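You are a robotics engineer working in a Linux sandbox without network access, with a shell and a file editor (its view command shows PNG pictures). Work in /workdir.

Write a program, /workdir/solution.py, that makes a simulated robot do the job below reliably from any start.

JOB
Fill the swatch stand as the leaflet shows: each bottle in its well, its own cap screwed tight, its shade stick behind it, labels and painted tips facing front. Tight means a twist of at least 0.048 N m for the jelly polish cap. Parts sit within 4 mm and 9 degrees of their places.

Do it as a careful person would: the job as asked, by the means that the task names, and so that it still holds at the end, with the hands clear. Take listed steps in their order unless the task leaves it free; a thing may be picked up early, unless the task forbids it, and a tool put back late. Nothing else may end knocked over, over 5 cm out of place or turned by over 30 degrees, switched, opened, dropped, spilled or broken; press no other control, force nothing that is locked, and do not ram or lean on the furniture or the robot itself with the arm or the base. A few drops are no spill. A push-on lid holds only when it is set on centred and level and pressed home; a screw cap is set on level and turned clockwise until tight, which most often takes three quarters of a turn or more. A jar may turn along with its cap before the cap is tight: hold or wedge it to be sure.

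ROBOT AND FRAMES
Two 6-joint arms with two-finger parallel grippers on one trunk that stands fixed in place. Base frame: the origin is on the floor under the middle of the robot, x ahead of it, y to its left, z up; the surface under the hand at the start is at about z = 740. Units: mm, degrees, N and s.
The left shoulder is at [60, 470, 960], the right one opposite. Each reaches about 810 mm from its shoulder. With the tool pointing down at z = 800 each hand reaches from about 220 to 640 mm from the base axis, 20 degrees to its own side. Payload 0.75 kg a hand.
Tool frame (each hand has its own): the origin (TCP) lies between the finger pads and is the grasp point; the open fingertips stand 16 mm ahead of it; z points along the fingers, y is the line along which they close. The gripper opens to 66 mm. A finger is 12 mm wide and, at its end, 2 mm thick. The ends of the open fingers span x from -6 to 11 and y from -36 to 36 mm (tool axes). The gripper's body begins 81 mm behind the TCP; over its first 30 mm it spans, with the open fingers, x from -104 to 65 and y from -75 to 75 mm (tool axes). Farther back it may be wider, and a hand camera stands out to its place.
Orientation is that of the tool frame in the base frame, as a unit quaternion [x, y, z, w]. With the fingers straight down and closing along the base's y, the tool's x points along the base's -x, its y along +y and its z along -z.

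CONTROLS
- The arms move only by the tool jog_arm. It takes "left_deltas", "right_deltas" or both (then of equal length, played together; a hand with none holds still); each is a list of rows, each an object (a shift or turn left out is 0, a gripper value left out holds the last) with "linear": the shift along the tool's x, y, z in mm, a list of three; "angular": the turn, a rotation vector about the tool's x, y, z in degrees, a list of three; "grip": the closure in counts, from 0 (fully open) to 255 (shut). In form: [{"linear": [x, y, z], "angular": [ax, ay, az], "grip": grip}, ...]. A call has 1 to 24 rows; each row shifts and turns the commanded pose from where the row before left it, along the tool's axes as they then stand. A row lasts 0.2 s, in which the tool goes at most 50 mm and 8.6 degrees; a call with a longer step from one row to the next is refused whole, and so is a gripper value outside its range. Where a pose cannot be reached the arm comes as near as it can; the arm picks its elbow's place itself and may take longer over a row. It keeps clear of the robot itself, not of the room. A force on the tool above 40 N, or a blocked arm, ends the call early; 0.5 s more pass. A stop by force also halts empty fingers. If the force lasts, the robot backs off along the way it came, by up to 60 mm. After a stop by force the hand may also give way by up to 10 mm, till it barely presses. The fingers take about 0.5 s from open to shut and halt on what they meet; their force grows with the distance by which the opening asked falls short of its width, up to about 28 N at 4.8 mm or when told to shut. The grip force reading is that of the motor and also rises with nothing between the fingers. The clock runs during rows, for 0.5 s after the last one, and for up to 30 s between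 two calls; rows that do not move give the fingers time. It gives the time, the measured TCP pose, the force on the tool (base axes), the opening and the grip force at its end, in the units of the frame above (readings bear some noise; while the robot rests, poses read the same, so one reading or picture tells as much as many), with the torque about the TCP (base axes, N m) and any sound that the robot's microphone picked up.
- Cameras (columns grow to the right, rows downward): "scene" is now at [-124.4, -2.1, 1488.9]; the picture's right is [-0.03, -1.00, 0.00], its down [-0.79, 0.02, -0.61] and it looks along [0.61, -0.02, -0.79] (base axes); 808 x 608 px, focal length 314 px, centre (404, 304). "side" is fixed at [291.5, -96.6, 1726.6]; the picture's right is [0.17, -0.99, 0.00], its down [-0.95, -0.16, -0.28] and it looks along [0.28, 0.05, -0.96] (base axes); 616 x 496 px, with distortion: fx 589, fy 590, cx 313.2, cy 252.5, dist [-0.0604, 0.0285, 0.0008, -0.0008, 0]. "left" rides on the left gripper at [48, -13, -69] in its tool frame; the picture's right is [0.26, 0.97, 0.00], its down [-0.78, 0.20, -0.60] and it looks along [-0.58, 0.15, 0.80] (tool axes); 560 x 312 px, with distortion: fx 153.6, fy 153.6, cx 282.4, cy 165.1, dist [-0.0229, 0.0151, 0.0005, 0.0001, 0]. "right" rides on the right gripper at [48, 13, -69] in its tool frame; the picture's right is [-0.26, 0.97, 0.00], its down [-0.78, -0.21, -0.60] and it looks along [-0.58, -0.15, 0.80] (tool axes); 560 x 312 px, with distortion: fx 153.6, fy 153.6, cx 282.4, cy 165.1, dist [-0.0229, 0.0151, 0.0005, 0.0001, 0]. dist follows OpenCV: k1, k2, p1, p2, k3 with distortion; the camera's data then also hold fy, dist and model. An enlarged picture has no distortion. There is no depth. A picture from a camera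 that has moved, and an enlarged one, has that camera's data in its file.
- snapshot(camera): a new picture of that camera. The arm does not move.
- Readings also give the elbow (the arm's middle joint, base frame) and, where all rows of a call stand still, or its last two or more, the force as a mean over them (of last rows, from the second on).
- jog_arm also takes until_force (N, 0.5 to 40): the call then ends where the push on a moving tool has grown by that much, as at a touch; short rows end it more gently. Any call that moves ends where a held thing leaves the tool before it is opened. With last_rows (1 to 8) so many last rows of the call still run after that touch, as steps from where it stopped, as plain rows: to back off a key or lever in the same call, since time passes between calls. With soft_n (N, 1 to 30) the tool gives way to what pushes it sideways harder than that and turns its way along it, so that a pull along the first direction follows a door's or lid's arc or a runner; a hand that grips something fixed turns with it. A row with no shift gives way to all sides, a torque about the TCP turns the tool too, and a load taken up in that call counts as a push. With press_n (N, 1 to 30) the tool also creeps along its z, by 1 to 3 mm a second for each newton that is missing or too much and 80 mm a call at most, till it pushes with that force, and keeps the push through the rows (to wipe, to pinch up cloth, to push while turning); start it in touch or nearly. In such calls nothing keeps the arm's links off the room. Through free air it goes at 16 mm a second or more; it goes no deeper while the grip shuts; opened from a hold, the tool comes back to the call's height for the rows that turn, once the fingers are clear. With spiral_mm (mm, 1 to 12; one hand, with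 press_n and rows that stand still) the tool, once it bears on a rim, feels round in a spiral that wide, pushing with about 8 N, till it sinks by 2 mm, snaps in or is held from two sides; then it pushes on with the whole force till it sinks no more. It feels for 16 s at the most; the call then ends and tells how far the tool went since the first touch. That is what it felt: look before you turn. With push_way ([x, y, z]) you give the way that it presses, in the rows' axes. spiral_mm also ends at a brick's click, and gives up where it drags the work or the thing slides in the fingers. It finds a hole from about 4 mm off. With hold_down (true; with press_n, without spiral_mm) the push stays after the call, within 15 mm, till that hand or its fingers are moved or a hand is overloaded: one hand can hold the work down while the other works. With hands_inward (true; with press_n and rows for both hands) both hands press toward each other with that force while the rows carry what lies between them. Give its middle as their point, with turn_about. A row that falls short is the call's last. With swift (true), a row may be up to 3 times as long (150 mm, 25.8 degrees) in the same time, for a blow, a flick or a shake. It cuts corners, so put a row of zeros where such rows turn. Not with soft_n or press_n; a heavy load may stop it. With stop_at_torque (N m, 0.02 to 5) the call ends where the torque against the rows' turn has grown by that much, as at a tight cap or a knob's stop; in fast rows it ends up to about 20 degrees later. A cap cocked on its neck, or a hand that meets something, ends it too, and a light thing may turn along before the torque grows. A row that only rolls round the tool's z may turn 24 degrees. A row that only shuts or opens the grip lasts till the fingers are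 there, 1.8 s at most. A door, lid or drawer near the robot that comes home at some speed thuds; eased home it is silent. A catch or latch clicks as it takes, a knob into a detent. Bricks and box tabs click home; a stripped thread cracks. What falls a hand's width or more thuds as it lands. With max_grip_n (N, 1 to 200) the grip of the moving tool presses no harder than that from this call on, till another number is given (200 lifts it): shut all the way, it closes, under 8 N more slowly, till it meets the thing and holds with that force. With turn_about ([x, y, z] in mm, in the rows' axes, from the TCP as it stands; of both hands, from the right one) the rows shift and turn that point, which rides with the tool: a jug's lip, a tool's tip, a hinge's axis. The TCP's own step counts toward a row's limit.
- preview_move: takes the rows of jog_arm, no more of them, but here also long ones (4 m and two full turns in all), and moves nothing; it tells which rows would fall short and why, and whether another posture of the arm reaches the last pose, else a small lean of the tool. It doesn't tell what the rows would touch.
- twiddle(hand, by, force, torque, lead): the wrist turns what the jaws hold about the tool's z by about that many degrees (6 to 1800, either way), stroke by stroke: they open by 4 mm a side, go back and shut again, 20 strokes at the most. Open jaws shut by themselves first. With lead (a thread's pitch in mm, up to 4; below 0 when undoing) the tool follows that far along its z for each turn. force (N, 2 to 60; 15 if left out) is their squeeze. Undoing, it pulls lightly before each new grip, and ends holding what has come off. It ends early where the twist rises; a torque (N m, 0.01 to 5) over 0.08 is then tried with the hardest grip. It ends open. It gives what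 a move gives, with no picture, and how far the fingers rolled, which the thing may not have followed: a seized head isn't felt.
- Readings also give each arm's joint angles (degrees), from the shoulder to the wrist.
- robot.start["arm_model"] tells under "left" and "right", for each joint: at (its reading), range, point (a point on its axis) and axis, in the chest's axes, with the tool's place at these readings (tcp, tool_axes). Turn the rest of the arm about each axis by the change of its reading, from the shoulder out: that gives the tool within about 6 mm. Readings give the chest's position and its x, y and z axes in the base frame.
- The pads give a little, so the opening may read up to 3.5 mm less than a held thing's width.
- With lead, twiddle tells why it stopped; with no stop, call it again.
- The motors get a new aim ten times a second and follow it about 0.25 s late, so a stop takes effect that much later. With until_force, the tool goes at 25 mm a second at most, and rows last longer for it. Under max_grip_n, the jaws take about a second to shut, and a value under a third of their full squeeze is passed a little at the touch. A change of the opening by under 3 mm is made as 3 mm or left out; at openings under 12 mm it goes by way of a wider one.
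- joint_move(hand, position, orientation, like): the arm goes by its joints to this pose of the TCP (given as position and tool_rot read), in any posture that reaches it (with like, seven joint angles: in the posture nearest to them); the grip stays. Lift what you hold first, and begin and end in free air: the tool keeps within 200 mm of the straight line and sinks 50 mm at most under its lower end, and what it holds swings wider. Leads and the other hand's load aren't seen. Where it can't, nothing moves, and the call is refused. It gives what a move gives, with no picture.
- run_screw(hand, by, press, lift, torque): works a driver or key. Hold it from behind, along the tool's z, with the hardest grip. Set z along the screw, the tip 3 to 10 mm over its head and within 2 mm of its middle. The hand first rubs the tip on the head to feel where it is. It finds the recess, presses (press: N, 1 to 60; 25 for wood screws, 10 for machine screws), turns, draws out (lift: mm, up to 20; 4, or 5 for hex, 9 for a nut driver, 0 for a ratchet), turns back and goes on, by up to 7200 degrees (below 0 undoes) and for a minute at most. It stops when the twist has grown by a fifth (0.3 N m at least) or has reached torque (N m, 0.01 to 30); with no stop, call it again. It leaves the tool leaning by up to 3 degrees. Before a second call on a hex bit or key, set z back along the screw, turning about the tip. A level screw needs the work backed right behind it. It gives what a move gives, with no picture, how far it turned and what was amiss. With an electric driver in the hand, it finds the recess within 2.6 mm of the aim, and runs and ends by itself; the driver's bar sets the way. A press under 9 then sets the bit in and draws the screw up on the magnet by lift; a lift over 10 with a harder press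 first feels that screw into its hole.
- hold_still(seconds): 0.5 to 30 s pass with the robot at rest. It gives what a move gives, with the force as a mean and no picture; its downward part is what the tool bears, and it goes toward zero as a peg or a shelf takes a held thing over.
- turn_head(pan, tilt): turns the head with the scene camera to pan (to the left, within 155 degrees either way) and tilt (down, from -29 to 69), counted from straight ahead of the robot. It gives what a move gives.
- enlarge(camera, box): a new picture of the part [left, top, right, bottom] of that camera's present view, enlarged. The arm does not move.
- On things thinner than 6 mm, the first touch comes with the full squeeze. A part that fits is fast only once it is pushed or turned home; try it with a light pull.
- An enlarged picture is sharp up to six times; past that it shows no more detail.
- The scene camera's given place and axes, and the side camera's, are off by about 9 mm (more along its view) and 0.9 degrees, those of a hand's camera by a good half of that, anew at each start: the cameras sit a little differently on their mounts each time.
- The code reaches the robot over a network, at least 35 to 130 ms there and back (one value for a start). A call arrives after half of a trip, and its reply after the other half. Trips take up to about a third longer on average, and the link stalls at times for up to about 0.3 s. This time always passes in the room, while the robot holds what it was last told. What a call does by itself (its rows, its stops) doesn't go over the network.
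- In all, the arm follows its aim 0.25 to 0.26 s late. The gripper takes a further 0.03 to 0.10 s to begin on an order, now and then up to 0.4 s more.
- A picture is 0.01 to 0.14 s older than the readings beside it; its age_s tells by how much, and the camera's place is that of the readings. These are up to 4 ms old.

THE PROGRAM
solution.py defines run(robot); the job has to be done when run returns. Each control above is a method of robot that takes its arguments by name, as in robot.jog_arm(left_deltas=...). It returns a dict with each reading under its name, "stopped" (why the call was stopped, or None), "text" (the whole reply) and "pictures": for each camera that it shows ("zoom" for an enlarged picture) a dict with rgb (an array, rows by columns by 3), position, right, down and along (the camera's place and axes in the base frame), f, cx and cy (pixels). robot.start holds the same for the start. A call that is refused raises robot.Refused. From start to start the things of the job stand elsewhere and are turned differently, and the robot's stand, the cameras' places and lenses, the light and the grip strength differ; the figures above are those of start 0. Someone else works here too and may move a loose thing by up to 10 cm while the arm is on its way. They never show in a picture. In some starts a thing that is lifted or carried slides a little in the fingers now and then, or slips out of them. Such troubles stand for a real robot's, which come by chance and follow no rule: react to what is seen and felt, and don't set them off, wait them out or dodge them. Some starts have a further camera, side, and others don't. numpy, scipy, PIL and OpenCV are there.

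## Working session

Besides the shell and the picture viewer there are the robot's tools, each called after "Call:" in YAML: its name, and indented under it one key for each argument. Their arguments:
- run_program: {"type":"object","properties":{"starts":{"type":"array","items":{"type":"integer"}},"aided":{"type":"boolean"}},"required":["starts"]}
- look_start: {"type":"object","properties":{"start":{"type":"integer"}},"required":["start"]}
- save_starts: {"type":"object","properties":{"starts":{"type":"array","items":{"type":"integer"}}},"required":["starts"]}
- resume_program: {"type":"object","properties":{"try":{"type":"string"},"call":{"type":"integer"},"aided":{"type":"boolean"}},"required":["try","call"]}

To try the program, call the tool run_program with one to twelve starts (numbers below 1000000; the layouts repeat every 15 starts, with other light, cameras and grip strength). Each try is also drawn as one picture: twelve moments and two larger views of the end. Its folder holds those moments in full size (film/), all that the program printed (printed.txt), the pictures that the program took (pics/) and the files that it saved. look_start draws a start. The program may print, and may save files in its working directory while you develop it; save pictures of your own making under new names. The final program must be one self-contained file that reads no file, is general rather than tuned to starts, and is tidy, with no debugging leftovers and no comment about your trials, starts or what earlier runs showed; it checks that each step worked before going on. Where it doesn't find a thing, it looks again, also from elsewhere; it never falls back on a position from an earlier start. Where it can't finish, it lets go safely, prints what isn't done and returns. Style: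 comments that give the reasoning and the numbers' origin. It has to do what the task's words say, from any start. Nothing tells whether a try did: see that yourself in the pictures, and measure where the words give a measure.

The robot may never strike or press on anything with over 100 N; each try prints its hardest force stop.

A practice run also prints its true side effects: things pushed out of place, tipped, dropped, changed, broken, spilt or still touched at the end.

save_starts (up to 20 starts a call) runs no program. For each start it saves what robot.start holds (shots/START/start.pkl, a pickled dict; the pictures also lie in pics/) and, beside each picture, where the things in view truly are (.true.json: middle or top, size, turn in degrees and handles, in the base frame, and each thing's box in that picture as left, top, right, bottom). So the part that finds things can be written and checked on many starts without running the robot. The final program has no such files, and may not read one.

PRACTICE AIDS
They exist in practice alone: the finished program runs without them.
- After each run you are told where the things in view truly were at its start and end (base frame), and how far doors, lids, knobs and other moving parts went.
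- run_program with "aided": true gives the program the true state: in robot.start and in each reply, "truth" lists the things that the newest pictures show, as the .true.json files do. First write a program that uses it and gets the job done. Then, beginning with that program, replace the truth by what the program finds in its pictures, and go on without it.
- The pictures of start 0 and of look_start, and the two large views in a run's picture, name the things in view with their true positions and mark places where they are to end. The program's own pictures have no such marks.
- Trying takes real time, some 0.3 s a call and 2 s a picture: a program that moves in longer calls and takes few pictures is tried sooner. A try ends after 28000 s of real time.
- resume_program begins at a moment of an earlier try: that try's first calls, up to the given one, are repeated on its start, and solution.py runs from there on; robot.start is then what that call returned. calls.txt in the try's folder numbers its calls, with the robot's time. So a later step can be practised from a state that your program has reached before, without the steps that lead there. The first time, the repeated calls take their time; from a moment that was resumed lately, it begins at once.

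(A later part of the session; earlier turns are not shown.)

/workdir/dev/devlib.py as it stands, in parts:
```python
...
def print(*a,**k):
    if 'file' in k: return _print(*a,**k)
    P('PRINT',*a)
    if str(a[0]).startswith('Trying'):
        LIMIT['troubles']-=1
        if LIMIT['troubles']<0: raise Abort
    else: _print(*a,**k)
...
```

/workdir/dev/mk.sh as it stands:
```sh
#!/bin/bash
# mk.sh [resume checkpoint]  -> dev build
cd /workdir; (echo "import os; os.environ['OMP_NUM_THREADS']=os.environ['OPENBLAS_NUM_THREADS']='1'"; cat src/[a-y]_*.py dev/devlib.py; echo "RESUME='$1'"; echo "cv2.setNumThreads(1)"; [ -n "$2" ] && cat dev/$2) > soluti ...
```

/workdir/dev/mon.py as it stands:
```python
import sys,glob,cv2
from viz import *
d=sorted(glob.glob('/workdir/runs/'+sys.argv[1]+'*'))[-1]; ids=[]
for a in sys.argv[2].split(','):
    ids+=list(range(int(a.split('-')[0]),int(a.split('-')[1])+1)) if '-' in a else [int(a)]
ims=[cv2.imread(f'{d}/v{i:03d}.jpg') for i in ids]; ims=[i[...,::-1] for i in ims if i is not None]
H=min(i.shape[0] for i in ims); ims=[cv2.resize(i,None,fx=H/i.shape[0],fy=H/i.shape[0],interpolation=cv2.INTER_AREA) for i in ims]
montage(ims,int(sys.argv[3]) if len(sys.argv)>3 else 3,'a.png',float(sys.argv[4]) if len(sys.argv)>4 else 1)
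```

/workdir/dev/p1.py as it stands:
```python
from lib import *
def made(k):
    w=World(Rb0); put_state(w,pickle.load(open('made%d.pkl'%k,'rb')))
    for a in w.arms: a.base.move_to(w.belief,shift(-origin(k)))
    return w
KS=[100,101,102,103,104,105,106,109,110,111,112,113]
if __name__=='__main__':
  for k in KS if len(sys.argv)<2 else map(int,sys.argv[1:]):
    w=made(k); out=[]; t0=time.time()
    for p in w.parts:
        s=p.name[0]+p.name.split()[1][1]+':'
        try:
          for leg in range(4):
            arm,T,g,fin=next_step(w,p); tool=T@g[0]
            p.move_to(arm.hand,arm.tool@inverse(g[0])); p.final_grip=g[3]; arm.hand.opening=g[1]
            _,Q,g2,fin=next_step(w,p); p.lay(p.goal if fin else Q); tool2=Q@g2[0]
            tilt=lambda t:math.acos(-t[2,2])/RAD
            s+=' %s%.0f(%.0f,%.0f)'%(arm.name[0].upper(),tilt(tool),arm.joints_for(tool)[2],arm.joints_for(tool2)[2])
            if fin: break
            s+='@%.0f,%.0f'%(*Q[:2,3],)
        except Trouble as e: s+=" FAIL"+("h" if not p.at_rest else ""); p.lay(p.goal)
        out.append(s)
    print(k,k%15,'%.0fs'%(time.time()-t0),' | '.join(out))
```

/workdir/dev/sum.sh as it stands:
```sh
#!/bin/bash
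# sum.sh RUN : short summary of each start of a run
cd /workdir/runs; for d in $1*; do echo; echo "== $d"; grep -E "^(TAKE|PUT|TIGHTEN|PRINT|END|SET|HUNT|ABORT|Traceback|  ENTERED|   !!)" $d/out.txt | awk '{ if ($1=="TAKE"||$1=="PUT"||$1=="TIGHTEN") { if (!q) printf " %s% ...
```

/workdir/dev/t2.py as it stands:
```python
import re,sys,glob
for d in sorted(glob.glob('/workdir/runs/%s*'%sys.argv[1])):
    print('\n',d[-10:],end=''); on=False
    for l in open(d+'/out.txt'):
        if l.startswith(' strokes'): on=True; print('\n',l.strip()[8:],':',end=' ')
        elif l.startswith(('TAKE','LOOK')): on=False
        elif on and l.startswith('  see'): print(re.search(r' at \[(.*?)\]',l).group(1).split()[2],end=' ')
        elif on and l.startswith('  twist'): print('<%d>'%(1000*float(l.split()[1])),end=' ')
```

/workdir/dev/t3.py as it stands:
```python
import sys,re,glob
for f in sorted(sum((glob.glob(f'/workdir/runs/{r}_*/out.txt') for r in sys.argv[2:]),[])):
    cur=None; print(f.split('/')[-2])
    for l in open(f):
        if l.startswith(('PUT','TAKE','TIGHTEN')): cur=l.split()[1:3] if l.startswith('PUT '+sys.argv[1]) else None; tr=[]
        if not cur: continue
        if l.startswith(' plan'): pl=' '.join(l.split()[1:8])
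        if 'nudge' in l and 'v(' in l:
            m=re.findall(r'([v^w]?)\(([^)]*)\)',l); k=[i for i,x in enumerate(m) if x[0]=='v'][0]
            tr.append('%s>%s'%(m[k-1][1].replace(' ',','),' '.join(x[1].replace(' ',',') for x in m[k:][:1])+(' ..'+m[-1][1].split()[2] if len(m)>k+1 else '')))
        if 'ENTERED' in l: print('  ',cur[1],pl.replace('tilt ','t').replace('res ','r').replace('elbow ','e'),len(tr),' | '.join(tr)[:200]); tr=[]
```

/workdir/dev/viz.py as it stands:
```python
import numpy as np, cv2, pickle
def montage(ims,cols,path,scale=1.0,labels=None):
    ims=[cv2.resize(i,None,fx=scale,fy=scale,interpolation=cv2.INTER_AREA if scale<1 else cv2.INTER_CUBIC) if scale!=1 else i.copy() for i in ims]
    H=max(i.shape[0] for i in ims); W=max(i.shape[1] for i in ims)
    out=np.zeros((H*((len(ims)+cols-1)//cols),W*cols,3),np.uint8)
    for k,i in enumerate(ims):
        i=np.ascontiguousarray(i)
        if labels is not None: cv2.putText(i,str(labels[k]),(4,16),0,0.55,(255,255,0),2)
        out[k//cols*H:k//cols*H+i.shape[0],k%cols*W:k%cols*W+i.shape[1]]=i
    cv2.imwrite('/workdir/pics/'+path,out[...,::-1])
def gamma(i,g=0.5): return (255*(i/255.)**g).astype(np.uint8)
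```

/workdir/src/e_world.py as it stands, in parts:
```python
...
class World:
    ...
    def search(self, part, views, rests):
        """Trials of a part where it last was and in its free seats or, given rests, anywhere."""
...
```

```bash
cd /workdir/dev; sed -i "s/\.py','/','/" /tmp/e.py; PYTHONPATH=. python /tmp/e.py; cat lib.py | head -20; python p1.py 100 102 103 104 111 | cut -c1-700
```

```text
import glob,pickle,sys,time,os
for _f in sorted(glob.glob('/workdir/src/[a-y]_*.py')): exec(compile(open(_f).read(),_f,'exec'))
from viz import *
np.set_printoptions(precision=2,suppress=True,linewidth=200)
def draw(im,view,marks,col=(0,255,0),sc=1):
    for u in view.project(marks[:,0] if marks.ndim==3 else marks)[0]:
        if np.all(abs(u)<5000): cv2.circle(im,tuple(np.round(((u+.5)*sc-.5)*16).astype(int)),10,col,-1,cv2.LINE_AA,4)
    return im
def rgb(v,g=.7): return gamma(v.image,g)
def lean(T): return np.r_[T[:3,3],T[:2,2]/RAD,yaw_of(T)] if T[2,2]>.9 else np.r_[T[:3,3],T[:3,2]*100,T[2,0]*100]
def origin(k): return np.array([583.5 if k%15 in(3,12,13,14) else 533.5,-98 if k%15==11 else -48,772])
class Rb0:
    start=pickle.load(open('/workdir/shots/0/start.pkl','rb'))
def put_state(w,d):
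    B=w.belief.bodies; w.clutter=[Solid(c,spacing=6) for c in d['clutter']]
    for b,x in zip(B,d['extra']): b.__dict__.update(x)
    w.belief.restore((d['doubt'],[(None if i is None else w.belief if i<0 else B[i],p) for i,p in d['bodies']]))
def rundir(r): return sorted(glob.glob('/workdir/runs/'+r+'*'))[-1]
def load(r,n,w=None):
    d=pickle.load(open('%s/v%03d.pkl'%(rundir(r),n),'rb')); w=w or World(Rb0); put_state(w,d['state'])
100 10 7s b1: L28(92,60) | b2: L20(87,62)@-66,168 L44(62,58) | b3: L28(99,67)@-66,108 R52(61,64) | b4: L44(119,66)@-66,48 R36(61,69) | b5: L36(79,67)@-66,48 R36(67,81) | b6: L44(110,66)@-66,48 R36(61,91) | c1: R44(123,50) | c2: R36(99,56) | c3: R36(109,68) | c4: R28(104,71) | c5: R27(109,74) | c6: R28(98,84) | s1: R58(97,71)@-39,-12 L40(68,65) | s2: L52(86,48) | s3: R58(108,54) | s4: L58(96,71)@-39,108 R40(68,67) | s5: L52(77,72)@-39,108 R40(68,79) | s6: R30(83,71)
102 12 4s b1: L36(86,52) | b2: L20(76,72)@-66,168 L52(93,48) | b3: L28(87,70)@-130,108 R52(64,50) | b4: L52(113,58)@-66,48 R52(58,66) | b5: L36(55,71)@-130,48 R36(71,68) | b6: L36(97,64)@-130,48 R36(64,78) | c1: R58(123,45) | c2: R44(76,50) | c3: R44(89,60) | c4: R36(95,66) | c5: R27(101,67) | c6: R28(87,70) | s1: R58(84,61)@-39,-12 L40(58,49) | s2: L58(76,42) | s3: R58(95,40) | s4: L64(85,58)@-39,108 R40(58,50) | s5: L52(63,63)@-39,108 R40(58,65) | s6: R38(75,64)
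103 13 5s b1: L36(87,52) | b2: L52(98,48) | b3: L28(87,70)@-130,108 R52(64,50) | b4: L12(58,65)@-130,108 R44(60,61) | b5: L20(60,61)@-180,168 R36(53,68) | b6: L36(83,71)@-130,48 R36(71,78) | c1: R58(123,45) | c2: R45(100,50) | c3: R44(89,60) | c4: R36(95,66) | c5: R28(101,67) | c6: R28(87,70) | s1: R64(87,58)@-39,-12 L40(58,49) | s2: L58(76,42) | s3: R64(98,39) | s4: L64(85,58)@-39,108 R40(58,50) | s5: L52(63,63)@-39,108 R40(58,65) | s6: R38(76,64)
104 14 6s b1: L36(87,52) | b2: L20(68,72)@-66,168 L52(81,48) | b3: L28(90,60)@-66,78 R52(66,50) | b4: L52(113,58)@-66,48 R52(58,66) | b5: L36(76,64)@-130,48 R36(64,68) | b6: L52(109,73)@-130,18 R28(72,71) | c1: R58(123,45) | c2: R44(100,50) | c3: R44(89,60) | c4: R36(94,66) | c5: R28(101,67) | c6: R28(87,70) | s1: R64(88,58)@-39,-12 L40(58,48) | s2: L58(76,42) | s3: R64(98,39) | s4: L64(86,58)@-39,108 R40(58,50) | s5: L52(62,63)@-39,108 R40(58,65) | s6: R38(76,64)
111 6 4s b1: L28(93,60) | b2: L44(103,58) | b3: L28(99,67)@-66,108 R52(61,64) | b4: L44(118,66)@-66,48 R36(61,69) | b5: L20(81,67)@-130,78 R28(66,74) | b6: L44(110,66)@-66,48 R36(61,91) | c1: R44(123,50) | c2: R36(100,56) | c3: R36(102,68) | c4: R28(104,71) | c5: R27(109,74) | c6: R27(98,84) | s1: R59(98,71)@-39,-12 L40(68,65) | s2: L52(86,48) | s3: R58(108,54) | s4: L58(95,71)@-39,108 R40(68,67) | s5: L52(77,72)@-39,108 R40(68,79) | s6: R30(84,71)
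```

```bash
cd /workdir/dev; python fake.py 102 2>&1 | tail -n 8 | cut -c1-600; ./mk.sh ""
```

```text
tab1 0/29; pub1 0/26; tab2 0/22; pub2 0/24; tab2 0/23; pub2 0/27; tab3 0/22; pub3 0/25; tab3 0/40; pub3 0/26; tab4 0/43; pub4 0/25; tab4 0/40; pub4 0/26; tab5 0/33; pub5 0/25; tab5 0/29; pub5 0/31; tab6 0/37; pub6 0/25; tab6 0/38; pub6 0/27; tac1 0/33; puc1 1/45; [ left 36 0 -80]tic1 0/171; tac2 0/28; puc2 0/40; [ right 44 60 20]tic2 0/218; tac3 0/27; puc3 0/39; [ right 44 80 0]tic3 1/153; tac4 0/28; puc4 1/40; [ right 36 80 0]tic4 1/157; tac5 0/26; puc5 0/39; [ right 36 90 -20]tic5 1/141; tac6 0/22; puc6 0/35; [ right 28 90 -20]tic6 1/143; tas1 0/24; pus1 1/33; tas1 0/33; pus1 1/36; tas2 0/22
2695.3999999998055 797
```

Call:
run_program:
  starts: [1038,1047,1048,1049]

```text
start 1038: the program ran to its end; ended at 2515 s after 1286 calls; force stops 0; side effects: none; picture: runs/040_start1038/film.png
truly, at the start (base frame, mm): jelly polish bottle middle [573.0, 187.0, 768.0], turned -90.0 degrees; shade stick middle [666.0, -243.0, 800.0], turned -90.0 degrees; jelly polish bottle middle [523.0, 142.0, 768.0], turned -90.0 degrees; shade stick middle [666.0, 190.0, 800.0], turned -90.0 degrees; jelly polish bottle middle [573.0, 232.0, 768.0], turned -90.0 degrees; shade stick middle [666.0, -329.0, 800.0], turned -90.0 degrees; jelly polish bottle middle [523.0, 232.0, 768.0], turned -90.0 degrees; shade stick middle [666.0, 233.0, 800.0], turned -90.0 degrees; jelly polish bottle middle [573.0, 142.0, 768.0], turned -90.0 degrees; shade stick middle [666.0, 147.0, 800.0], turned -90.0 degrees; jelly polish bottle middle [523.0, 187.0, 768.0], turned -90.0 degrees; shade stick middle [666.0, -286.0, 800.0], turned -90.0 degrees; jelly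 polish cap middle [523.0, -328.0, 782.0], turned -90.0 degrees; jelly polish cap middle [573.0, -283.0, 782.0], turned -90.0 degrees; jelly polish cap middle [523.0, -238.0, 782.0], turned -90.0 degrees; jelly polish cap middle [573.0, -328.0, 782.0], turned -90.0 degrees
truly, at the end (base frame, mm): jelly polish bottle middle [583.0, 68.0, 779.0], turned -91.0 degrees; shade stick middle [629.0, 66.0, 804.0], turned -91.0 degrees; jelly polish bottle middle [583.0, 22.0, 779.0], turned -90.0 degrees; shade stick middle [627.0, 20.0, 804.0], turned -94.0 degrees; jelly polish bottle middle [582.0, -25.0, 779.0], turned -91.0 degrees; shade stick middle [624.0, -25.0, 804.0], turned -91.0 degrees; jelly polish bottle middle [581.0, -71.0, 779.0], turned -92.0 degrees; shade stick middle [623.0, -71.0, 804.0], turned -91.0 degrees; jelly polish bottle middle [581.0, -117.0, 779.0], turned -91.0 degrees; shade stick middle [622.0, -117.0, 804.0], turned -91.0 degrees; jelly polish bottle middle [580.0, -163.0, 779.0], turned -91.0 degrees; shade stick middle [624.0, -164.0, 804.0], turned -90.0 degrees; jelly polish cap middle [583.0, 68.0, 794.0], turned 78.0 degrees; jelly polish cap middle [583.0, 22.0, 794.0], turned 46.0 degrees; jelly polish cap middle [582.0, -25.0, 794.0], turned 42.0 degrees; jelly polish cap middle [581.0, -71.0, 794.0], turned 60.0 degrees
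The stand is filled and the caps are tight.

start 1047: the program ran to its end; ended at 2503 s after 1301 calls; force stops 0; side effects: none; picture: runs/040_start1047/film.png
truly, at the start (base frame, mm): jelly polish bottle middle [573.0, 187.0, 768.0], turned -90.0 degrees; shade stick middle [666.0, -243.0, 800.0], turned -90.0 degrees; jelly polish bottle middle [528.0, 124.0, 768.0], turned -127.0 degrees; shade stick middle [666.0, 190.0, 800.0], turned -90.0 degrees; jelly polish bottle middle [573.0, 232.0, 768.0], turned -90.0 degrees; shade stick middle [666.0, -329.0, 800.0], turned -90.0 degrees; jelly polish bottle middle [523.0, 232.0, 768.0], turned -90.0 degrees; shade stick middle [666.0, 233.0, 800.0], turned -90.0 degrees; jelly polish bottle middle [578.0, 130.0, 768.0], turned -5.0 degrees; shade stick middle [666.0, 147.0, 800.0], turned -90.0 degrees; jelly polish bottle middle [523.0, 187.0, 768.0], turned -90.0 degrees; shade stick middle [666.0, -286.0, 800.0], turned -90.0 degrees; jelly polish cap middle [523.0, -328.0, 782.0], turned -90.0 degrees; jelly polish cap middle [573.0, -283.0, 782.0], turned -90.0 degrees; jelly polish cap middle [523.0, -238.0, 782.0], turned -90.0 degrees; jelly polish cap middle [573.0, -328.0, 782.0], turned -90.0 degrees
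truly, at the end (base frame, mm): jelly polish bottle middle [583.0, 67.0, 779.0], turned -91.0 degrees; shade stick middle [625.0, 66.0, 804.0], turned -91.0 degrees; jelly polish bottle middle [582.0, 22.0, 779.0], turned -92.0 degrees; shade stick middle [627.0, 20.0, 804.0], turned -93.0 degrees; jelly polish bottle middle [582.0, -25.0, 779.0], turned -91.0 degrees; shade stick middle [625.0, -25.0, 804.0], turned -89.0 degrees; jelly polish bottle middle [580.0, -71.0, 779.0], turned -91.0 degrees; shade stick middle [625.0, -71.0, 804.0], turned -90.0 degrees; jelly polish bottle middle [579.0, -116.0, 779.0], turned -92.0 degrees; shade stick middle [624.0, -117.0, 804.0], turned -91.0 degrees; jelly polish bottle middle [578.0, -162.0, 779.0], turned -93.0 degrees; shade stick middle [621.0, -164.0, 804.0], turned -89.0 degrees; jelly polish cap middle [583.0, 67.0, 794.0], turned 59.0 degrees; jelly polish cap middle [582.0, 22.0, 794.0], turned 148.0 degrees; jelly polish cap middle [582.0, -25.0, 794.0], turned 102.0 degrees; jelly polish cap middle [580.0, -71.0, 794.0], turned 60.0 degrees
The stand is filled and the caps are tight.

start 1048: the program ran to its end; ended at 2462 s after 1254 calls; force stops 0; side effects: none; picture: runs/040_start1048/film.png
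truly, at the start (base frame, mm): jelly polish bottle middle [573.0, 187.0, 768.0], turned -90.0 degrees; shade stick middle [666.0, -243.0, 800.0], turned -90.0 degrees; jelly polish bottle middle [523.0, 142.0, 768.0], turned -90.0 degrees; shade stick middle [666.0, 190.0, 800.0], turned -90.0 degrees; jelly polish bottle middle [573.0, 232.0, 768.0], turned -90.0 degrees; shade stick middle [666.0, -329.0, 800.0], turned -90.0 degrees; jelly polish bottle middle [523.0, 232.0, 768.0], turned -90.0 degrees; shade stick middle [666.0, 233.0, 800.0], turned -90.0 degrees; jelly polish bottle middle [588.0, 147.0, 768.0], turned 129.0 degrees; shade stick middle [666.0, 147.0, 800.0], turned -90.0 degrees; jelly polish bottle middle [504.0, 192.0, 768.0], turned -15.0 degrees; shade stick middle [666.0, -286.0, 800.0], turned -90.0 degrees; jelly polish cap middle [523.0, -328.0, 782.0], turned -90.0 degrees; jelly polish cap middle [573.0, -283.0, 782.0], turned -90.0 degrees; jelly polish cap middle [523.0, -238.0, 782.0], turned -90.0 degrees; jelly polish cap middle [573.0, -328.0, 782.0], turned -90.0 degrees
truly, at the end (base frame, mm): jelly polish bottle middle [584.0, 68.0, 779.0], turned -91.0 degrees; shade stick middle [625.0, 67.0, 804.0], turned -90.0 degrees; jelly polish bottle middle [584.0, 22.0, 779.0], turned -91.0 degrees; shade stick middle [627.0, 21.0, 804.0], turned -94.0 degrees; jelly polish bottle middle [584.0, -24.0, 779.0], turned -91.0 degrees; shade stick middle [625.0, -25.0, 804.0], turned -90.0 degrees; jelly polish bottle middle [583.0, -70.0, 779.0], turned -90.0 degrees; shade stick middle [628.0, -72.0, 804.0], turned -89.0 degrees; jelly polish bottle middle [582.0, -117.0, 779.0], turned -91.0 degrees; shade stick middle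 [624.0, -117.0, 804.0], turned -90.0 degrees; jelly polish bottle middle [583.0, -163.0, 779.0], turned -91.0 degrees; shade stick middle [627.0, -164.0, 804.0], turned -90.0 degrees; jelly polish cap middle [584.0, 68.0, 794.0], turned 60.0 degrees; jelly polish cap middle [584.0, 22.0, 794.0], turned 150.0 degrees; jelly polish cap middle [584.0, -24.0, 794.0], turned 107.0 degrees; jelly polish cap middle [583.0, -70.0, 794.0], turned 62.0 degrees
The stand is filled and the caps are tight.

start 1049: the program ran to its end; ended at 2452 s after 1286 calls; force stops 0; side effects: none; picture: runs/040_start1049/film.png
truly, at the start (base frame, mm): jelly polish bottle middle [573.0, 187.0, 768.0], turned -90.0 degrees; shade stick middle [666.0, -243.0, 800.0], turned -90.0 degrees; jelly polish bottle middle [523.0, 142.0, 768.0], turned -90.0 degrees; shade stick middle [666.0, 190.0, 800.0], turned -90.0 degrees; jelly polish bottle middle [557.0, 232.0, 768.0], turned 4.0 degrees; shade stick middle [666.0, -329.0, 800.0], turned -90.0 degrees; jelly polish bottle middle [523.0, 232.0, 768.0], turned -90.0 degrees; shade stick middle [666.0, 233.0, 800.0], turned -90.0 degrees; jelly polish bottle middle [573.0, 142.0, 768.0], turned -90.0 degrees; shade stick middle [666.0, 147.0, 800.0], turned -90.0 degrees; jelly polish bottle middle [509.0, 181.0, 768.0], turned 33.0 degrees; shade stick middle [666.0, -286.0, 800.0], turned -90.0 degrees; jelly polish cap middle [523.0, -328.0, 782.0], turned -90.0 degrees; jelly polish cap middle [573.0, -283.0, 782.0], turned -90.0 degrees; jelly polish cap middle [523.0, -238.0, 782.0], turned -90.0 degrees; jelly polish cap middle [573.0, -328.0, 782.0], turned -90.0 degrees
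truly, at the end (base frame, mm): jelly polish bottle middle [584.0, 68.0, 779.0], turned -90.0 degrees; shade stick middle [626.0, 68.0, 804.0], turned -91.0 degrees; jelly polish bottle middle [584.0, 22.0, 779.0], turned -90.0 degrees; shade stick middle [627.0, 21.0, 804.0], turned -94.0 degrees; jelly polish bottle middle [584.0, -24.0, 779.0], turned -91.0 degrees; shade stick middle [627.0, -25.0, 804.0], turned -89.0 degrees; jelly polish bottle middle [582.0, -71.0, 779.0], turned -91.0 degrees; shade stick middle [626.0, -71.0, 804.0], turned -89.0 degrees; jelly polish bottle middle [583.0, -116.0, 779.0], turned -91.0 degrees; shade stick middle [624.0, -116.0, 804.0], turned -90.0 degrees; jelly polish bottle middle [583.0, -162.0, 779.0], turned -90.0 degrees; shade stick middle [627.0, -162.0, 804.0], turned -92.0 degrees; jelly polish cap middle [584.0, 68.0, 794.0], turned 73.0 degrees; jelly polish cap middle [584.0, 22.0, 794.0], turned 150.0 degrees; jelly polish cap middle [584.0, -24.0, 794.0], turned 60.0 degrees; jelly polish cap middle [582.0, -71.0, 794.0], turned 75.0 degrees
The stand is filled and the caps are tight.
```

View /workdir/runs/040_start1047/film.png

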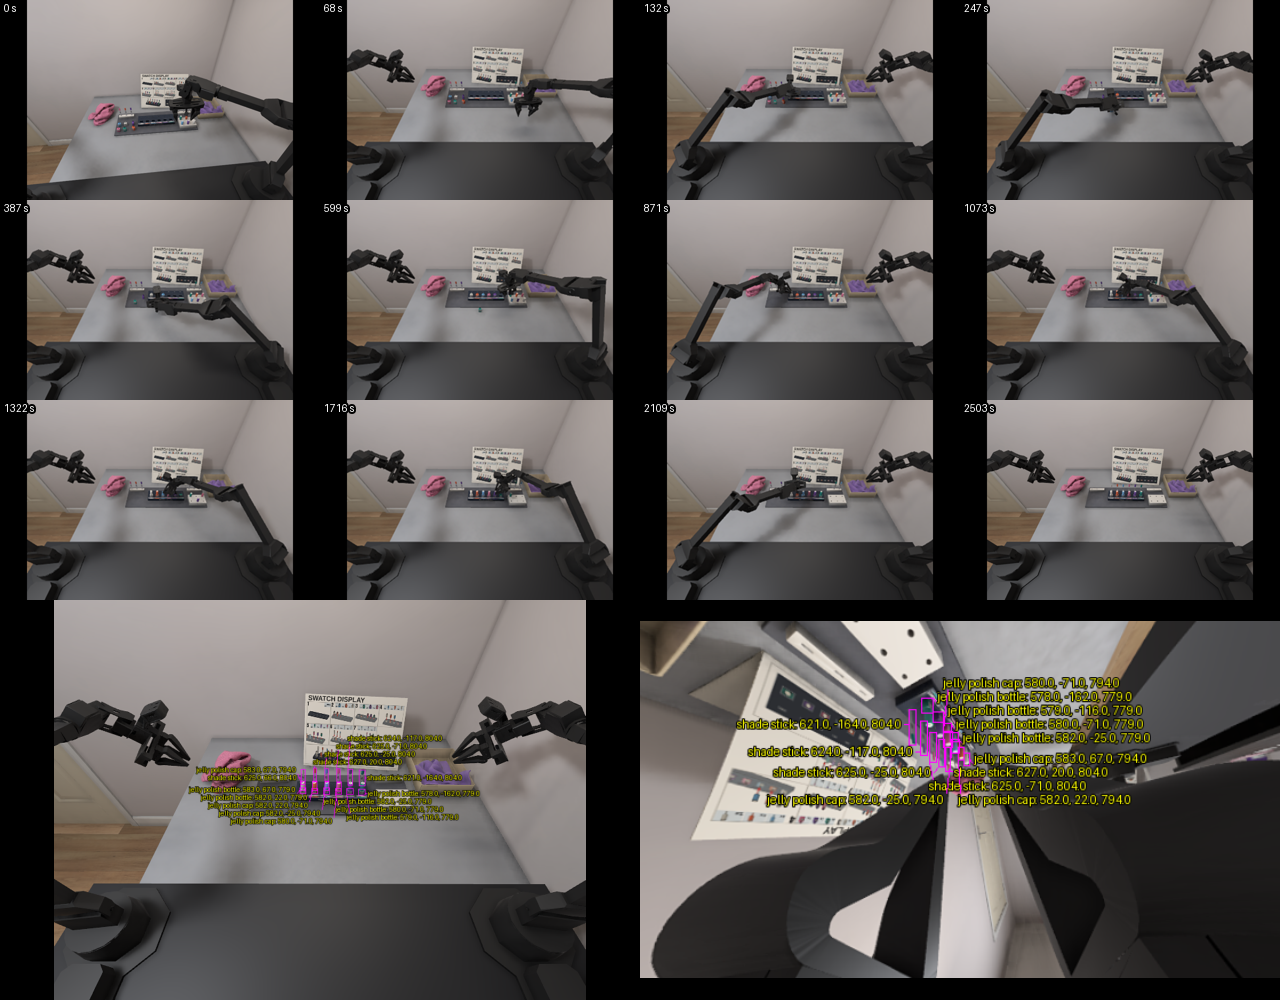

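```bash
cd /workdir; dev/sum.sh 040; python dev/t3.py stick 040; python dev/t2.py 040 | cut -c1-200; ls runs/040_start1047/film
```

```text
== 040_start1038
 TAb1 PUb1(8) TAb2 PUb2(8) TAb3 PUb3 TAb3 PUb3(8) TAb4 PUb4 TAb4 PUb4(9) TAb5 PUb5 TAb5 PUb5(9) TAb6 PUb6 TAb6 PUb6(8) TAc1 PUc1(8)(8) TIc1 TAc2 PUc2(9)(8) TIc2 TAc3 PUc3(7)(8) TIc3 TAc4 PUc4(10)(7) TIc4 TAc5 PUc5(8)(8) TIc5 TAc6 PUc6(8)(7) TIc6 TAs1 PUs1 TAs1 PUs1(8) TAs2 PUs2(18) TAs3 PUs3(12) TAs4 PUs4 TAs4 PUs4(7) TAs5 PUs5 TAs5 PUs5(10) TAs6 PUs6(10)
PRINT The stand is filled and the caps are tight.

END #1286 clock 2514 real 3382 cpu 238 pics 396

== 040_start1047
 TAb1 PUb1(8) TAb2 PUb2 TAb2 PUb2(8) TAb3 PUb3 TAb3 PUb3(7) TAb4 PUb4 TAb4 PUb4(8) TAb5 PUb5 TAb5 PUb5(10) TAb6 PUb6 TAb6 PUb6(11) TAc1 PUc1(10)(10) TIc1 TAc2 PUc2(9)(7) TIc2 TAc3 PUc3(7)(7) TIc3 TAc4 PUc4(8)(8) TIc4 TAc5 PUc5(8)(10) TIc5 TAc6 PUc6(9)(8) TIc6 TAs1 PUs1 TAs1 PUs1(11) TAs2 PUs2(19) TAs3 PUs3(9) TAs4 PUs4 TAs4 PUs4(10) TAs5 PUs5 TAs5 PUs5(10) TAs6 PUs6(11)
PRINT The stand is filled and the caps are tight.

END #1301 clock 2502 real 3323 cpu 236 pics 414

== 040_start1048
 TAb1 PUb1(8) TAb2 PUb2(7) TAb3 PUb3 TAb3 PUb3(8) TAb4 PUb4 TAb4 PUb4(8) TAb5 PUb5 TAb5 PUb5(9) TAb6 PUb6 TAb6 PUb6(9) TAc1 PUc1(8)(11) TIc1 TAc2 PUc2(8)(9) TIc2 TAc3 PUc3(8)(8) TIc3 TAc4 PUc4(7)(9) TIc4 TAc5 PUc5(8)(10) TIc5 TAc6 PUc6(10)(8) TIc6 TAs1 PUs1 TAs1 PUs1(15) TAs2 PUs2(11) TAs3 PUs3(10) TAs4 PUs4 TAs4 PUs4(10) TAs5 PUs5 TAs5 PUs5(11) TAs6 PUs6(10)
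PRINT The stand is filled and the caps are tight.

END #1254 clock 2460 real 3255 cpu 204 pics 399

== 040_start1049
 TAb1 PUb1(8) TAb2 PUb2(8) TAb3 PUb3 TAb3 PUb3(9) TAb4 PUb4 TAb4 PUb4(8) TAb5 PUb5 TAb5 PUb5(8) TAb6 PUb6 TAb6 PUb6(9) TAc1 PUc1(10)(8) TIc1 TAc2 PUc2(9)(8) TIc2 TAc3 PUc3(7)(7) TIc3 TAc4 PUc4(7)(9) TIc4 TAc5 PUc5(9)(10) TIc5 TAc6 PUc6(8)(8) TIc6 TAs1 PUs1 TAs1 PUs1(9) TAs2 PUs2(8) TAs3 PUs3(9) TAs4 PUs4 TAs4 PUs4(9) TAs5 PUs5 TAs5 PUs5(8) TAs6 PUs6(10)
PRINT The stand is filled and the caps are tight.

END #1286 clock 2451 real 3287 cpu 197 pics 396
040_start1038
   01 left t49 r21 e48 1 -0.1,-0.5,-1>-0.1,-0.7,-3.0 ..-3.6
   02 left t54 r10 e41 2 0.2,0.2,-1>2.1,-1.1,1.2 ..0.6 | -0.3,0.6,1>0.0,0.9,-1.5 ..-6.1
   03 right t61 r11 e46 1 -0.2,0.2,1>-0.6,-0.9,-2.6 ..-5.8
   04 right t50 r23 e51 1 -0.0,0.1,-1>-0.4,-0.4,-4.1
   05 right t50 r21 e67 1 0.1,0.8,-1>-0.1,1.2,-1.7 ..-6.2
   06 right t28 r27 e57 1 -0.0,0.3,0>-0.3,0.0,-2.7 ..-3.9
040_start1047
   01 left t56 r26 e55 1 -1.1,0.4,-1>-0.5,0.7,-1.8 ..-3.8
   02 left t55 r10 e40 2 1.3,1.1,1>2.1,1.2,1.8 ..1.8 | 0.1,-0.1,2>-0.4,-0.5,-2.3 ..-7.4
   03 right t61 r8 e43 1 -0.1,0.5,1>0.1,-1.8,-2.4 ..-6.0
   04 right t50 r18 e45 1 -1.0,-0.2,-1>-1.4,-1.5,-7.9
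   05 right t50 r26 e64 1 -0.1,0.3,-0>-0.1,0.1,-3.0 ..-4.5
   06 right t34 r29 e59 1 0.2,-0.4,-1>-0.7,-0.5,-2.2 ..-6.4
040_start1048
   01 left t56 r25 e54 2 0.1,-0.2,1>0.9,-0.8,0.5 | -0.2,-0.7,-1>-0.3,0.0,-4.6
   02 left t54 r8 e40 1 0.1,0.6,-1>-0.3,0.4,-1.5 ..-4.1
   03 right t61 r7 e43 1 -0.6,0.1,0>-0.2,-1.4,-3.4
   04 right t50 r21 e48 1 -0.3,0.4,-2>-0.2,0.0,-2.7 ..-4.3
   05 right t50 r24 e64 1 -0.1,-0.5,0>-0.2,0.3,-2.2 ..-4.1
   06 right t34 r29 e59 1 -0.3,0.3,-0>-0.3,-0.8,-2.0 ..-7.4
040_start1049
   01 left t49 r21 e48 1 0.3,0.3,-0>0.2,0.5,-3.8
   02 left t56 r11 e42 1 -0.1,-0.6,0>-0.3,-0.9,-2.0 ..-5.1
   03 right t63 r6 e43 1 0.0,0.4,0>0.2,-1.0,-5.4
   04 right t50 r20 e47 1 -0.0,-0.1,-0>-0.2,0.1,-2.5 ..-4.5
   05 right t50 r23 e64 1 0.3,0.2,-1>-0.1,0.2,-2.2 ..-4.4
   06 right t35 r28 e62 1 -0.1,0.8,-0>-0.4,0.1,-2.2 ..-4.4

 _start1038
 left tilt 36 0 -80 : 19.5 21.1 20.8 19.1 18.4 18.2 18.9 18.6 <150> 18.6 <114> 17.7 
 right tilt 44 70 20 : 21.9 21.6 21.3 21. 20.6 20.3 20.1 19.7 19.4 19.2 18.8 18.6 <50> 18.6 <80> 18.6 <78> 18.6 
 right tilt 44 80 0 : 21.9 21.1 20.5 20.1 19.6 19.2 18.8 18.4 <150> 18.4 <103> 18.4 
 right tilt 36 80 0 : 21.9 21.2 20.7 20.3 19.9 19.4 19. 18.7 <69> 18.7 <56> 18.6 <116> 18.7 <64> 18.6 <67> 18.6 <62> 18.7 <116> 18.7 <127> 18.6 
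 right tilt 36 90 -20 : 22. 20.7 20.1 19.5 18.9 18.4 <64> 18.3 <133> 18.3 <96> 18.4 
 right tilt 28 90 -30 : 21.5 20.2 19.6 19. 18.4 <139> 18.1 <111> 18.4 
 _start1047
 left tilt 44 10 -90 : 21.7 20. 19.7 18.9 18.3 18.9 <158> 18.5 <116> 18.6 
 right tilt 52 70 20 : 22. 21.4 21.2 20.8 20.5 20.1 17.3 19.5 19.1 19. 18.6 18.4 <109> 18.3 <183> 17.9 
 right tilt 44 70 10 : 21.9 21.4 21.2 20.7 20.5 20.2 19.8 19.4 19.1 18.9 <85> 18.6 <70> 18.7 <106> 18.7 <101> 18.8 
 right tilt 36 70 0 : 21.8 21.1 20.8 20.4 20. 19.7 19.3 19.1 18.7 <86> 18.7 <150> 18.7 
 right tilt 36 90 -20 : 21.8 20.6 19.9 19.3 18.7 18.1 <134> 18.3 <81> 18.6 
 right tilt 28 90 -30 : 21.2 20.2 19.3 18.7 18.1 <169> 17.8 <146> 19. 
 _start1048
 left tilt 36 0 -80 : 22.1 21.4 19.5 20.4 19.9 18.5 18.6 18.6 <136> 18.6 <129> 17.8 
 right tilt 52 70 20 : 22. 21.3 21. 20.7 20.3 17.8 19.7 17.1 19. 16.7 18.4 16.4 <87> 18.1 <107> 17.6 
 right tilt 44 70 10 : 22.2 21.4 21. 20.7 20.3 20. 19.7 19.3 19. 18.7 <171> 18.6 <123> 19.5 
 right tilt 36 70 0 : 21.8 21.3 20.8 20.4 20.1 19.7 19.3 19. 18.6 <115> 18.7 <80> 18.7 
 right tilt 36 90 -20 : 21.9 20.4 19.8 19.2 18.6 18. <163> 18. <171> 18.5 
 right tilt 28 90 -30 : 21.2 20. 19.3 18.7 18.1 <107> 17.8 <103> 18.7 
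 _start1049
 left tilt 36 0 -80 : 19.8 20. 19.3 19.3 18.8 19.2 19. 18.5 <89> 18.6 <139> 18.1 
 right tilt 44 60 20 : 22.1 21.6 21.4 21.1 20.8 20.6 20.5 20.2 20. 19.7 19.4 19.2 18.9 18.7 18.6 <109> 18.6 <45> 18.6 <75> 18.6 <93> 18.8 
 right tilt 44 70 10 : 22.4 21.1 21. 20.5 20.2 20. 19.7 19.2 19. 18.8 <109> 18.7 <46> 18.7 <103> 18.8 <91> 18.7 
 right tilt 36 80 0 : 21.8 21. 20.5 20. 19.7 19.2 18.8 18.4 <124> 18.4 <80> 18.5 
 right tilt 36 90 -20 : 21.9 20.7 20.1 19.5 18.9 18.3 <144> 18.3 <133> 19. 
 right tilt 28 90 -30 : 21.4 20. 19.4 18.9 18.3 <72> 17.9 <87> 18. <96> 18.9 
00_0s.png
01_68s.png
02_132s.png
03_247s.png
04_387s.png
05_599s.png
06_871s.png
07_1073s.png
08_1322s.png
09_1716s.png
10_2109s.png
11_2503s.png
```

```bash
cd /workdir; cat > dev/t4.py <<'E'
import sys,re,glob,numpy as np
for f in sorted(sum((glob.glob(f'/workdir/runs/{r}_*/out.txt') for r in sys.argv[1:]),[])):
    out=[]; cur=''; first=False
    for l in open(f):
        if l.startswith(('PUT','TAKE','TIGHTEN')): cur=''.join(w[:2] for w in l.split()[:3])
        if l.startswith('  shut'): first=True
        if l.startswith('PRINT Try') or '!!' in l: out.append(cur+' '+l.strip()[-70:] if '!!' not in l else cur+' '+l.strip()[:110])
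        m=re.search(r' d \[([^\]]*)\]',l)
        if m and l.startswith(('  held','  see')):
            d=np.array(m.group(1).split(),float); n=re.search(r'#(\d+)',l).group(1)
            a,s=np.linalg.norm(d[:2]),np.linalg.norm(d[3:])
            if a>4 or s>6.5: out.append('%s %s%s#%s %.0fdeg %.0fmm'%(cur,l.split()[0],'1' if first else '',n,a,s))
            first=False
    print(f.split('/')[-2],' | '.join(out)[:600])
E
python dev/t4.py 036 039 040; ls runs | sed 's/_.*//' | uniq -c | tail -n 12 | tr '\n' ' '
```

```text
036_start1005 PUst01 held#980 1deg 10mm | PUst01 held#983 1deg 8mm | PUst05 held#1157 4deg 8mm | PUst05 held#1160 1deg 9mm
036_start1006 TAst04 ng again, since the fingers shut to 0 mm on stick 04 Blush, not to 10. | PUst05 held#1181 6deg 3mm | TAst06 see#1226 5deg 0mm
036_start1007 TAbo04 held1#168 11deg 4mm | PUbo04 held#172 11deg 5mm
036_start1008 
039_start1024 PUst04 held#1023 2deg 12mm | PUst04 held#1026 2deg 14mm | PUst05 held#1084 3deg 22mm | PUst05 see#1096 0deg 8mm | PUst05 held#1114 1deg 8mm | TAst06 held1#1139 5deg 6mm | PUst06 held#1142 5deg 7mm
039_start1025 PUbo03 held#139 2deg 11mm | PUbo03 held#142 7deg 10mm | PUbo03 held#149 7deg 3mm | TAbo06 held1#303 8deg 1mm | PUbo06 held#306 10deg 2mm
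039_start1028 TAbo03 held1#157 8deg 2mm | PUbo03 held#160 7deg 2mm | PUst01 held#926 5deg 12mm
039_start1029 TAbo03 held1#108 5deg 4mm | PUbo03 held#111 6deg 4mm | PUbo06 NT Trying again, since bottle 06 Reef does not show in the right hand. | PUca06 held#860 4deg 2mm | TAst06 see#1168 4deg 1mm
039_start1031 PUbo04 RINT Trying again, since bottle 04 Blush does not go all the way down. | PUbo04 held#239 8deg 4mm
039_start1032 PUbo04 held#193 6deg 4mm | PUst01 held#998 2deg 10mm | PUst01 held#1001 1deg 9mm | PUst02 PRINT Trying again, since the stand is not where it was thought to be. | PUst02 PRINT Trying again, since the stand is not where it was thought to be. | PUst02 PRINT Trying again, since the stand is not where it was thought to be. | PUst02 PRINT Trying again, since the stand is not where it was thought to be. | PUst02 PRINT Trying again, since the stand is not where it was thought to be. | PUst03 see#1196 1deg 15mm | PUst03 see#1221 1deg 17mm | TAst03 see#1224 1deg 9mm | PUst03 see#1246 0deg 19mm | PUst03
039_start1033 PUst03 held#1060 2deg 17mm | PUst03 held#1063 1deg 14mm | TAst03 see#1074 1deg 7mm | TAst03 held1#1085 4deg 7mm | PUst03 see#1099 1deg 12mm | PUst03 see#1124 0deg 18mm | TAst03 !! 1134 jog_arm stopped in row 4 (right hand): the held thing left the tool; the commanded pose is now the mea | TAst03  held thing left the tool; the commanded pose is now the measured one. | TAst03 ying again, since the fingers shut to 0 mm on stick 03 Ice, not to 10. | TAst03 ying again, since the fingers shut to 0 mm on stick 03 Ice, not to 10. | TAst03 ying again, since the fingers shut to 0 mm on stick 03 Ice, not
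039_start1034 PUst04 PRINT Trying again, since stick 04 Blush does not go in.
040_start1038 TAbo04 held1#192 9deg 3mm | PUbo04 held#195 8deg 4mm
040_start1047 
040_start1048 PUca06 held#905 4deg 1mm
040_start1049 PUst05 held#1208 5deg 8mm
      3 029       2 030       2 031       4 032       1 033       4 034       4 035       4 036       4 037       2 038       8 039       4 040 
```

```bash
cd /workdir; awk '/^TAKE stick 05/{n++} n>=1' runs/039_start1024/out.txt | head -n 36 | cut -c1-220
```

```text
TAKE stick 05 Dusk  #1067 clock 2103 real 3540 cpu 171 stand [ 0.8 -0.9 -1.8]
 plan left tilt 52 res 19 elbow 76 [ 85. 195. -22.  -2.   0.  -0.]  cpu 0.3
  see 329 #1072 9..9. 1.0 0.70/0.84 d [ 0.2  3.  -0.2 -0.   0.4  0.6] at [ 84.6 195.3 -21.1   0.8  -0.   -0.6] 
   nudge (-0.7 -0.0 -1)
  see 330 #1074 9..9. 0.4 0.85 d [ 0.   0.  -0.2 -0.1 -0.  -0. ] at [ 84.5 195.3 -21.2   0.8  -0.   -0.8] 
   nudge (-0.8 -0.5 0)
  glance 331 9..9. 0.3
  shut 9.40 21.30
  held 332 #1079 9..9. 0.7 0.83 d [ 0.3  1.5  0.3 -1.6 -0.5 -0.4] at [ 83.1 195.7   9.2   2.5  -0.4  -0.9] 
PUT stick 05 Dusk  #1079 clock 2134 real 3574 cpu 173 stand [ 0.8 -0.9 -1.8]
 plan left tilt 38 res 28 elbow 66 [ -39.  -13.  -23.  -97.   26.    0. -100.]  cpu 0.2
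  held 333 334 #1084 060.. 23.2 96... 6.8 0.13/0.81/0.29/0.57/0.51/0.25 d [  1.1   2.3   0.8 -11.5  15.6   9.6] at [-52.7   0.6   7.8 -96.8  24.9   4.1 -99.9] 
   nudge (2.4 -5.8 9)
  held 335 336 #1087 060.. 5.6 86... 3.4 0.04/0.77/0.21/0.64/0.16/0.41 d [ 0.4  1.   0.5 -2.4  3.3  0.6] at [ -39.   -15.5   -6.2  -96.8   25.2    0.2 -100. ] 
   nudge (3.0 -5.0 14) (0.8 -3.6 9) (1.7 -4.2 9)
  held 337 338 #1092 079.. 12.8 97... 3.8 0.42/0.86/0.48/0.48/0.12/0.50 d [ 1.5 -0.1  0.6 -4.9  2.6 -0.3] at [ -42.2  -14.6  -11.3  -96.8   25.    -0.7 -100. ] 
  see 339 #1096 999.. 9.3 0.96 d [ 0.   0.1 -1.5  5.6 -5.2  0.1] at [ -36.   -21.5  -22.5  -95.9   28.3    0.1 -100. ] 
TAKE stick 05 Dusk  #1097 clock 2171 real 3674 cpu 179 stand [ 1.6 -0.8 -1.8]
 plan right tilt 40 res 38 elbow 72 [ -36.  -22.  -22.  -96.   28.    0. -100.]  cpu 0.0
  see 340 #1101 98... 10.5 0.95 d [ 0.1  0.3 -0.2  0.2 -1.8 -0.4] at [ -35.8  -23.3  -22.9  -95.8   28.6    0.7 -100. ] 
   nudge (1.4 -0.5 1)
  see 341 #1103 98... 1.3 0.93 d [ 0.   0.2  0.1  0.3 -0.5 -0.4] at [ -35.5  -23.8  -23.3  -95.9   28.5    1.1 -100. ] 
   nudge (0.3 -0.3 1)
  glance 342 99... 0.7
  shut 9.40 21.10
  held 343 #1109 97... 1.7 0.93 d [ 0.2  0.1  0.3 -0.6  0.6 -0.5] at [ -34.8  -24.5    6.6  -96.1   27.6    1.5 -100. ] 
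PUT stick 05 Dusk  #1109 clock 2196 real 3708 cpu 180 stand [ 1.  -0.7 -1.9]
 plan right tilt 50 res 23 elbow 77 [ 43. -71. -18.   0.   0.  -2.] final cpu 0.0
  held 344 345 #1114 98..6 9.6 869.0 6.2 0.90/0.88 d [-0.6  1.2 -0.9 -5.4  6.3  1.2] at [ 33.9 -61.1   9.5   1.9   0.8  -2.9] 
   nudge (-0.8 -0.1 -1)
  held 346 347 #1117 99..6 1.0 869.0 0.4 0.88/0.94 d [-0.   0.2 -0.2 -0.9  0.6 -0.6] at [ 42.8 -69.6   3.7   0.5  -0.4  -1.9] 
   nudge (-0.7 -0.0 -1) (-0.7 0.2 1) (0.6 -0.6 0) (0.9 -0.2 0) v(0.9 -0.8 -2.6) v(1.2 -1.9 -4.5)
  held 348 349 #1125 78..7 0.4 968.0 3.1 0.91/0.86 d [-0.2 -0.1 -0.  -0.3  0.1 -0.2] at [ 44.  -73.1  -4.7   0.4   0.9  -2. ] 
  ENTERED 11
  lower [-0.1 -0.1  0.   2.2 -0.4  1. ] at [ 45.6 -72.3 -18. ]
  see 350 #1129 79..7 1.3 0.90 d [ 0.1 -0.5 -0.1 -0.  -0.4  0.2] at [ 43.4 -72.3 -17.8  -0.5  -0.1  -1.9] 
```

```bash
cd /workdir; grep -E "^(TAKE|PUT|TIGHTEN|LOOK|FIND)" runs/039_start1024/out.txt | sed -e 's/ clock.*stand/ /' -e 's/\[[0-9, ]*\] b1.*blocks//' | awk 'NR>18' | cut -c1-100 | tr '\n' ';' | sed 's/  */ /g' ; echo; grep -E "^  (held|see|glance)" runs/039_start1024/out.txt | awk '{ for(i=2;i<=8;i++) if ($i ~ /^[0-9.]{5}$/ && $i !~ /^[0-9]+\.[0-9]+$/ && ($i ~ /^[0-3]/ || $i ~ /^.[0-4]/)) {printf "%s:%s:%s:%s ", $1,$2,$i,$(i+1)} }' | cut -c1-1500
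```

```text
PUT bottle 06 Reef #270 [-0.6 1. -0. ];TAKE bottle 06 Reef #284 [-0.7 0.8 -0. ];PUT bottle 06 Reef #296 [-0.5 0.9 -0. ];TAKE cap 01 Snow #312 [-0.8 0.9 0.1];PUT cap 01 Snow #324 [-0.5 1.1 0.1];TIGHTEN cap 01 Snow #350 [-0.2 0.7 -0.1];TAKE cap 02 Coral #407 [-0.3 1. -0.1];PUT cap 02 Coral #417 [ 0.3 0.9 -0.2];TIGHTEN cap 02 Coral #442 [ 0.2 1.5 -0.3];TAKE cap 03 Ice #511 [ 0.1 -0.4 -0. ];PUT cap 03 Ice #523 [-0.1 -0.7 -0. ];TIGHTEN cap 03 Ice #547 [ 0.4 -0.6 -0.2];TAKE cap 04 Blush #606 [ 0.9 -0.9 -1.4];PUT cap 04 Blush #616 [ 0.9 -0.4 -1.5];TIGHTEN cap 04 Blush #644 [ 0.7 -0.5 -1.6];TAKE cap 05 Dusk #701 [ 0.7 -0.6 -1.7];PUT cap 05 Dusk #711 [ 0.6 -1.1 -1.5];TIGHTEN cap 05 Dusk #738 [ 0.7 -0.6 -1.7];TAKE cap 06 Reef #796 [ 0.5 -0.8 -1.6];PUT cap 06 Reef #805 [ 0.6 -2. -1.6];TIGHTEN cap 06 Reef #829 [ 0.7 -1.5 -1.7];TAKE stick 01 Snow #886 [ 0.8 -1.1 -1.8];PUT stick 01 Snow #899 [ 0.8 -1.1 -1.8];TAKE stick 01 Snow #915 [ 0.9 -1.7 -1.9];PUT stick 01 Snow #928 [ 0.5 -1.7 -1.9];TAKE stick 02 Coral #947 [ 0.8 -1.1 -1.7];PUT stick 02 Coral #956 [ 0.8 -1.3 -1.8];TAKE stick 03 Ice #973 [ 0.6 -1. -1.8];PUT stick 03 Ice #986 [ 0.6 -1. -1.8];TAKE stick 04 Blush #1005 [ 0.1 -0.2 -1.7];PUT stick 04 Blush #1018 [ 0.1 -0.1 -1.7];TAKE stick 04 Blush #1034 [ 0.5 -0.3 -1.8];PUT stick 04 Blush #1046 [ 0.6 -0.2 -1.8];TAKE stick 05 Dusk #1067 [ 0.8 -0.9 -1.8];PUT stick 05 Dusk #1079 [ 0.8 -0.9 -1.8];TAKE stick 05 Dusk #1097 [ 1.6 -0.8 -1.8];PUT stick 05 Dusk #1109 [ 1. -0.7 -1.9];TAKE stick 06 Reef #1130 [ 1. -1.7 -1.8];PUT stick 06 Reef #1139 [ 0.9 -2.1 -1.8];LOOK_ROUND #1159 [ 0.4 -2.3 -1.8];FIND #1165 [0. 0. 0.] [ 0.3 -1.6 -1.8] [-0.2 -0.3 0. ] [ 0.6 -0.4 0.2] [ 0.5 0.1 -0.2];
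held:311:06...:17.2 held:333:060..:23.2 held:335:060..:5.6 held:337:079..:12.8 
```

```bash
cd /workdir/dev; python mon.py 039_start1024 311,333,334,337 2 1.1; grep -h -E "^  held [0-9]+ [0-9]+ " ../runs/0{36,39,40}_*/out.txt | awk '{n++; if (substr($5,1,1) ~ /[0-4]/ || substr($5,2,1) ~ /[0-4]/) {k++; printf "%s:%s ", $5,$6}} END {print "\n" k, n}' | cut -c1-900
```

```text
07...:18.6 07...:17.9 078.9:0.9 06.8.:0.3 06...:17.2 060..:23.2 060..:5.6 079..:12.8 94...:3.1 0567.:0.4 08.8.:1.8 47..0:1.0 089.7:0.3 07...:18.4 089.7:0.6 06...:17.6 08...:0.5 079.6:0.4 90.8.:9.4 079.6:0.2 90...:3.1 089.7:0.2 
22 1533
```

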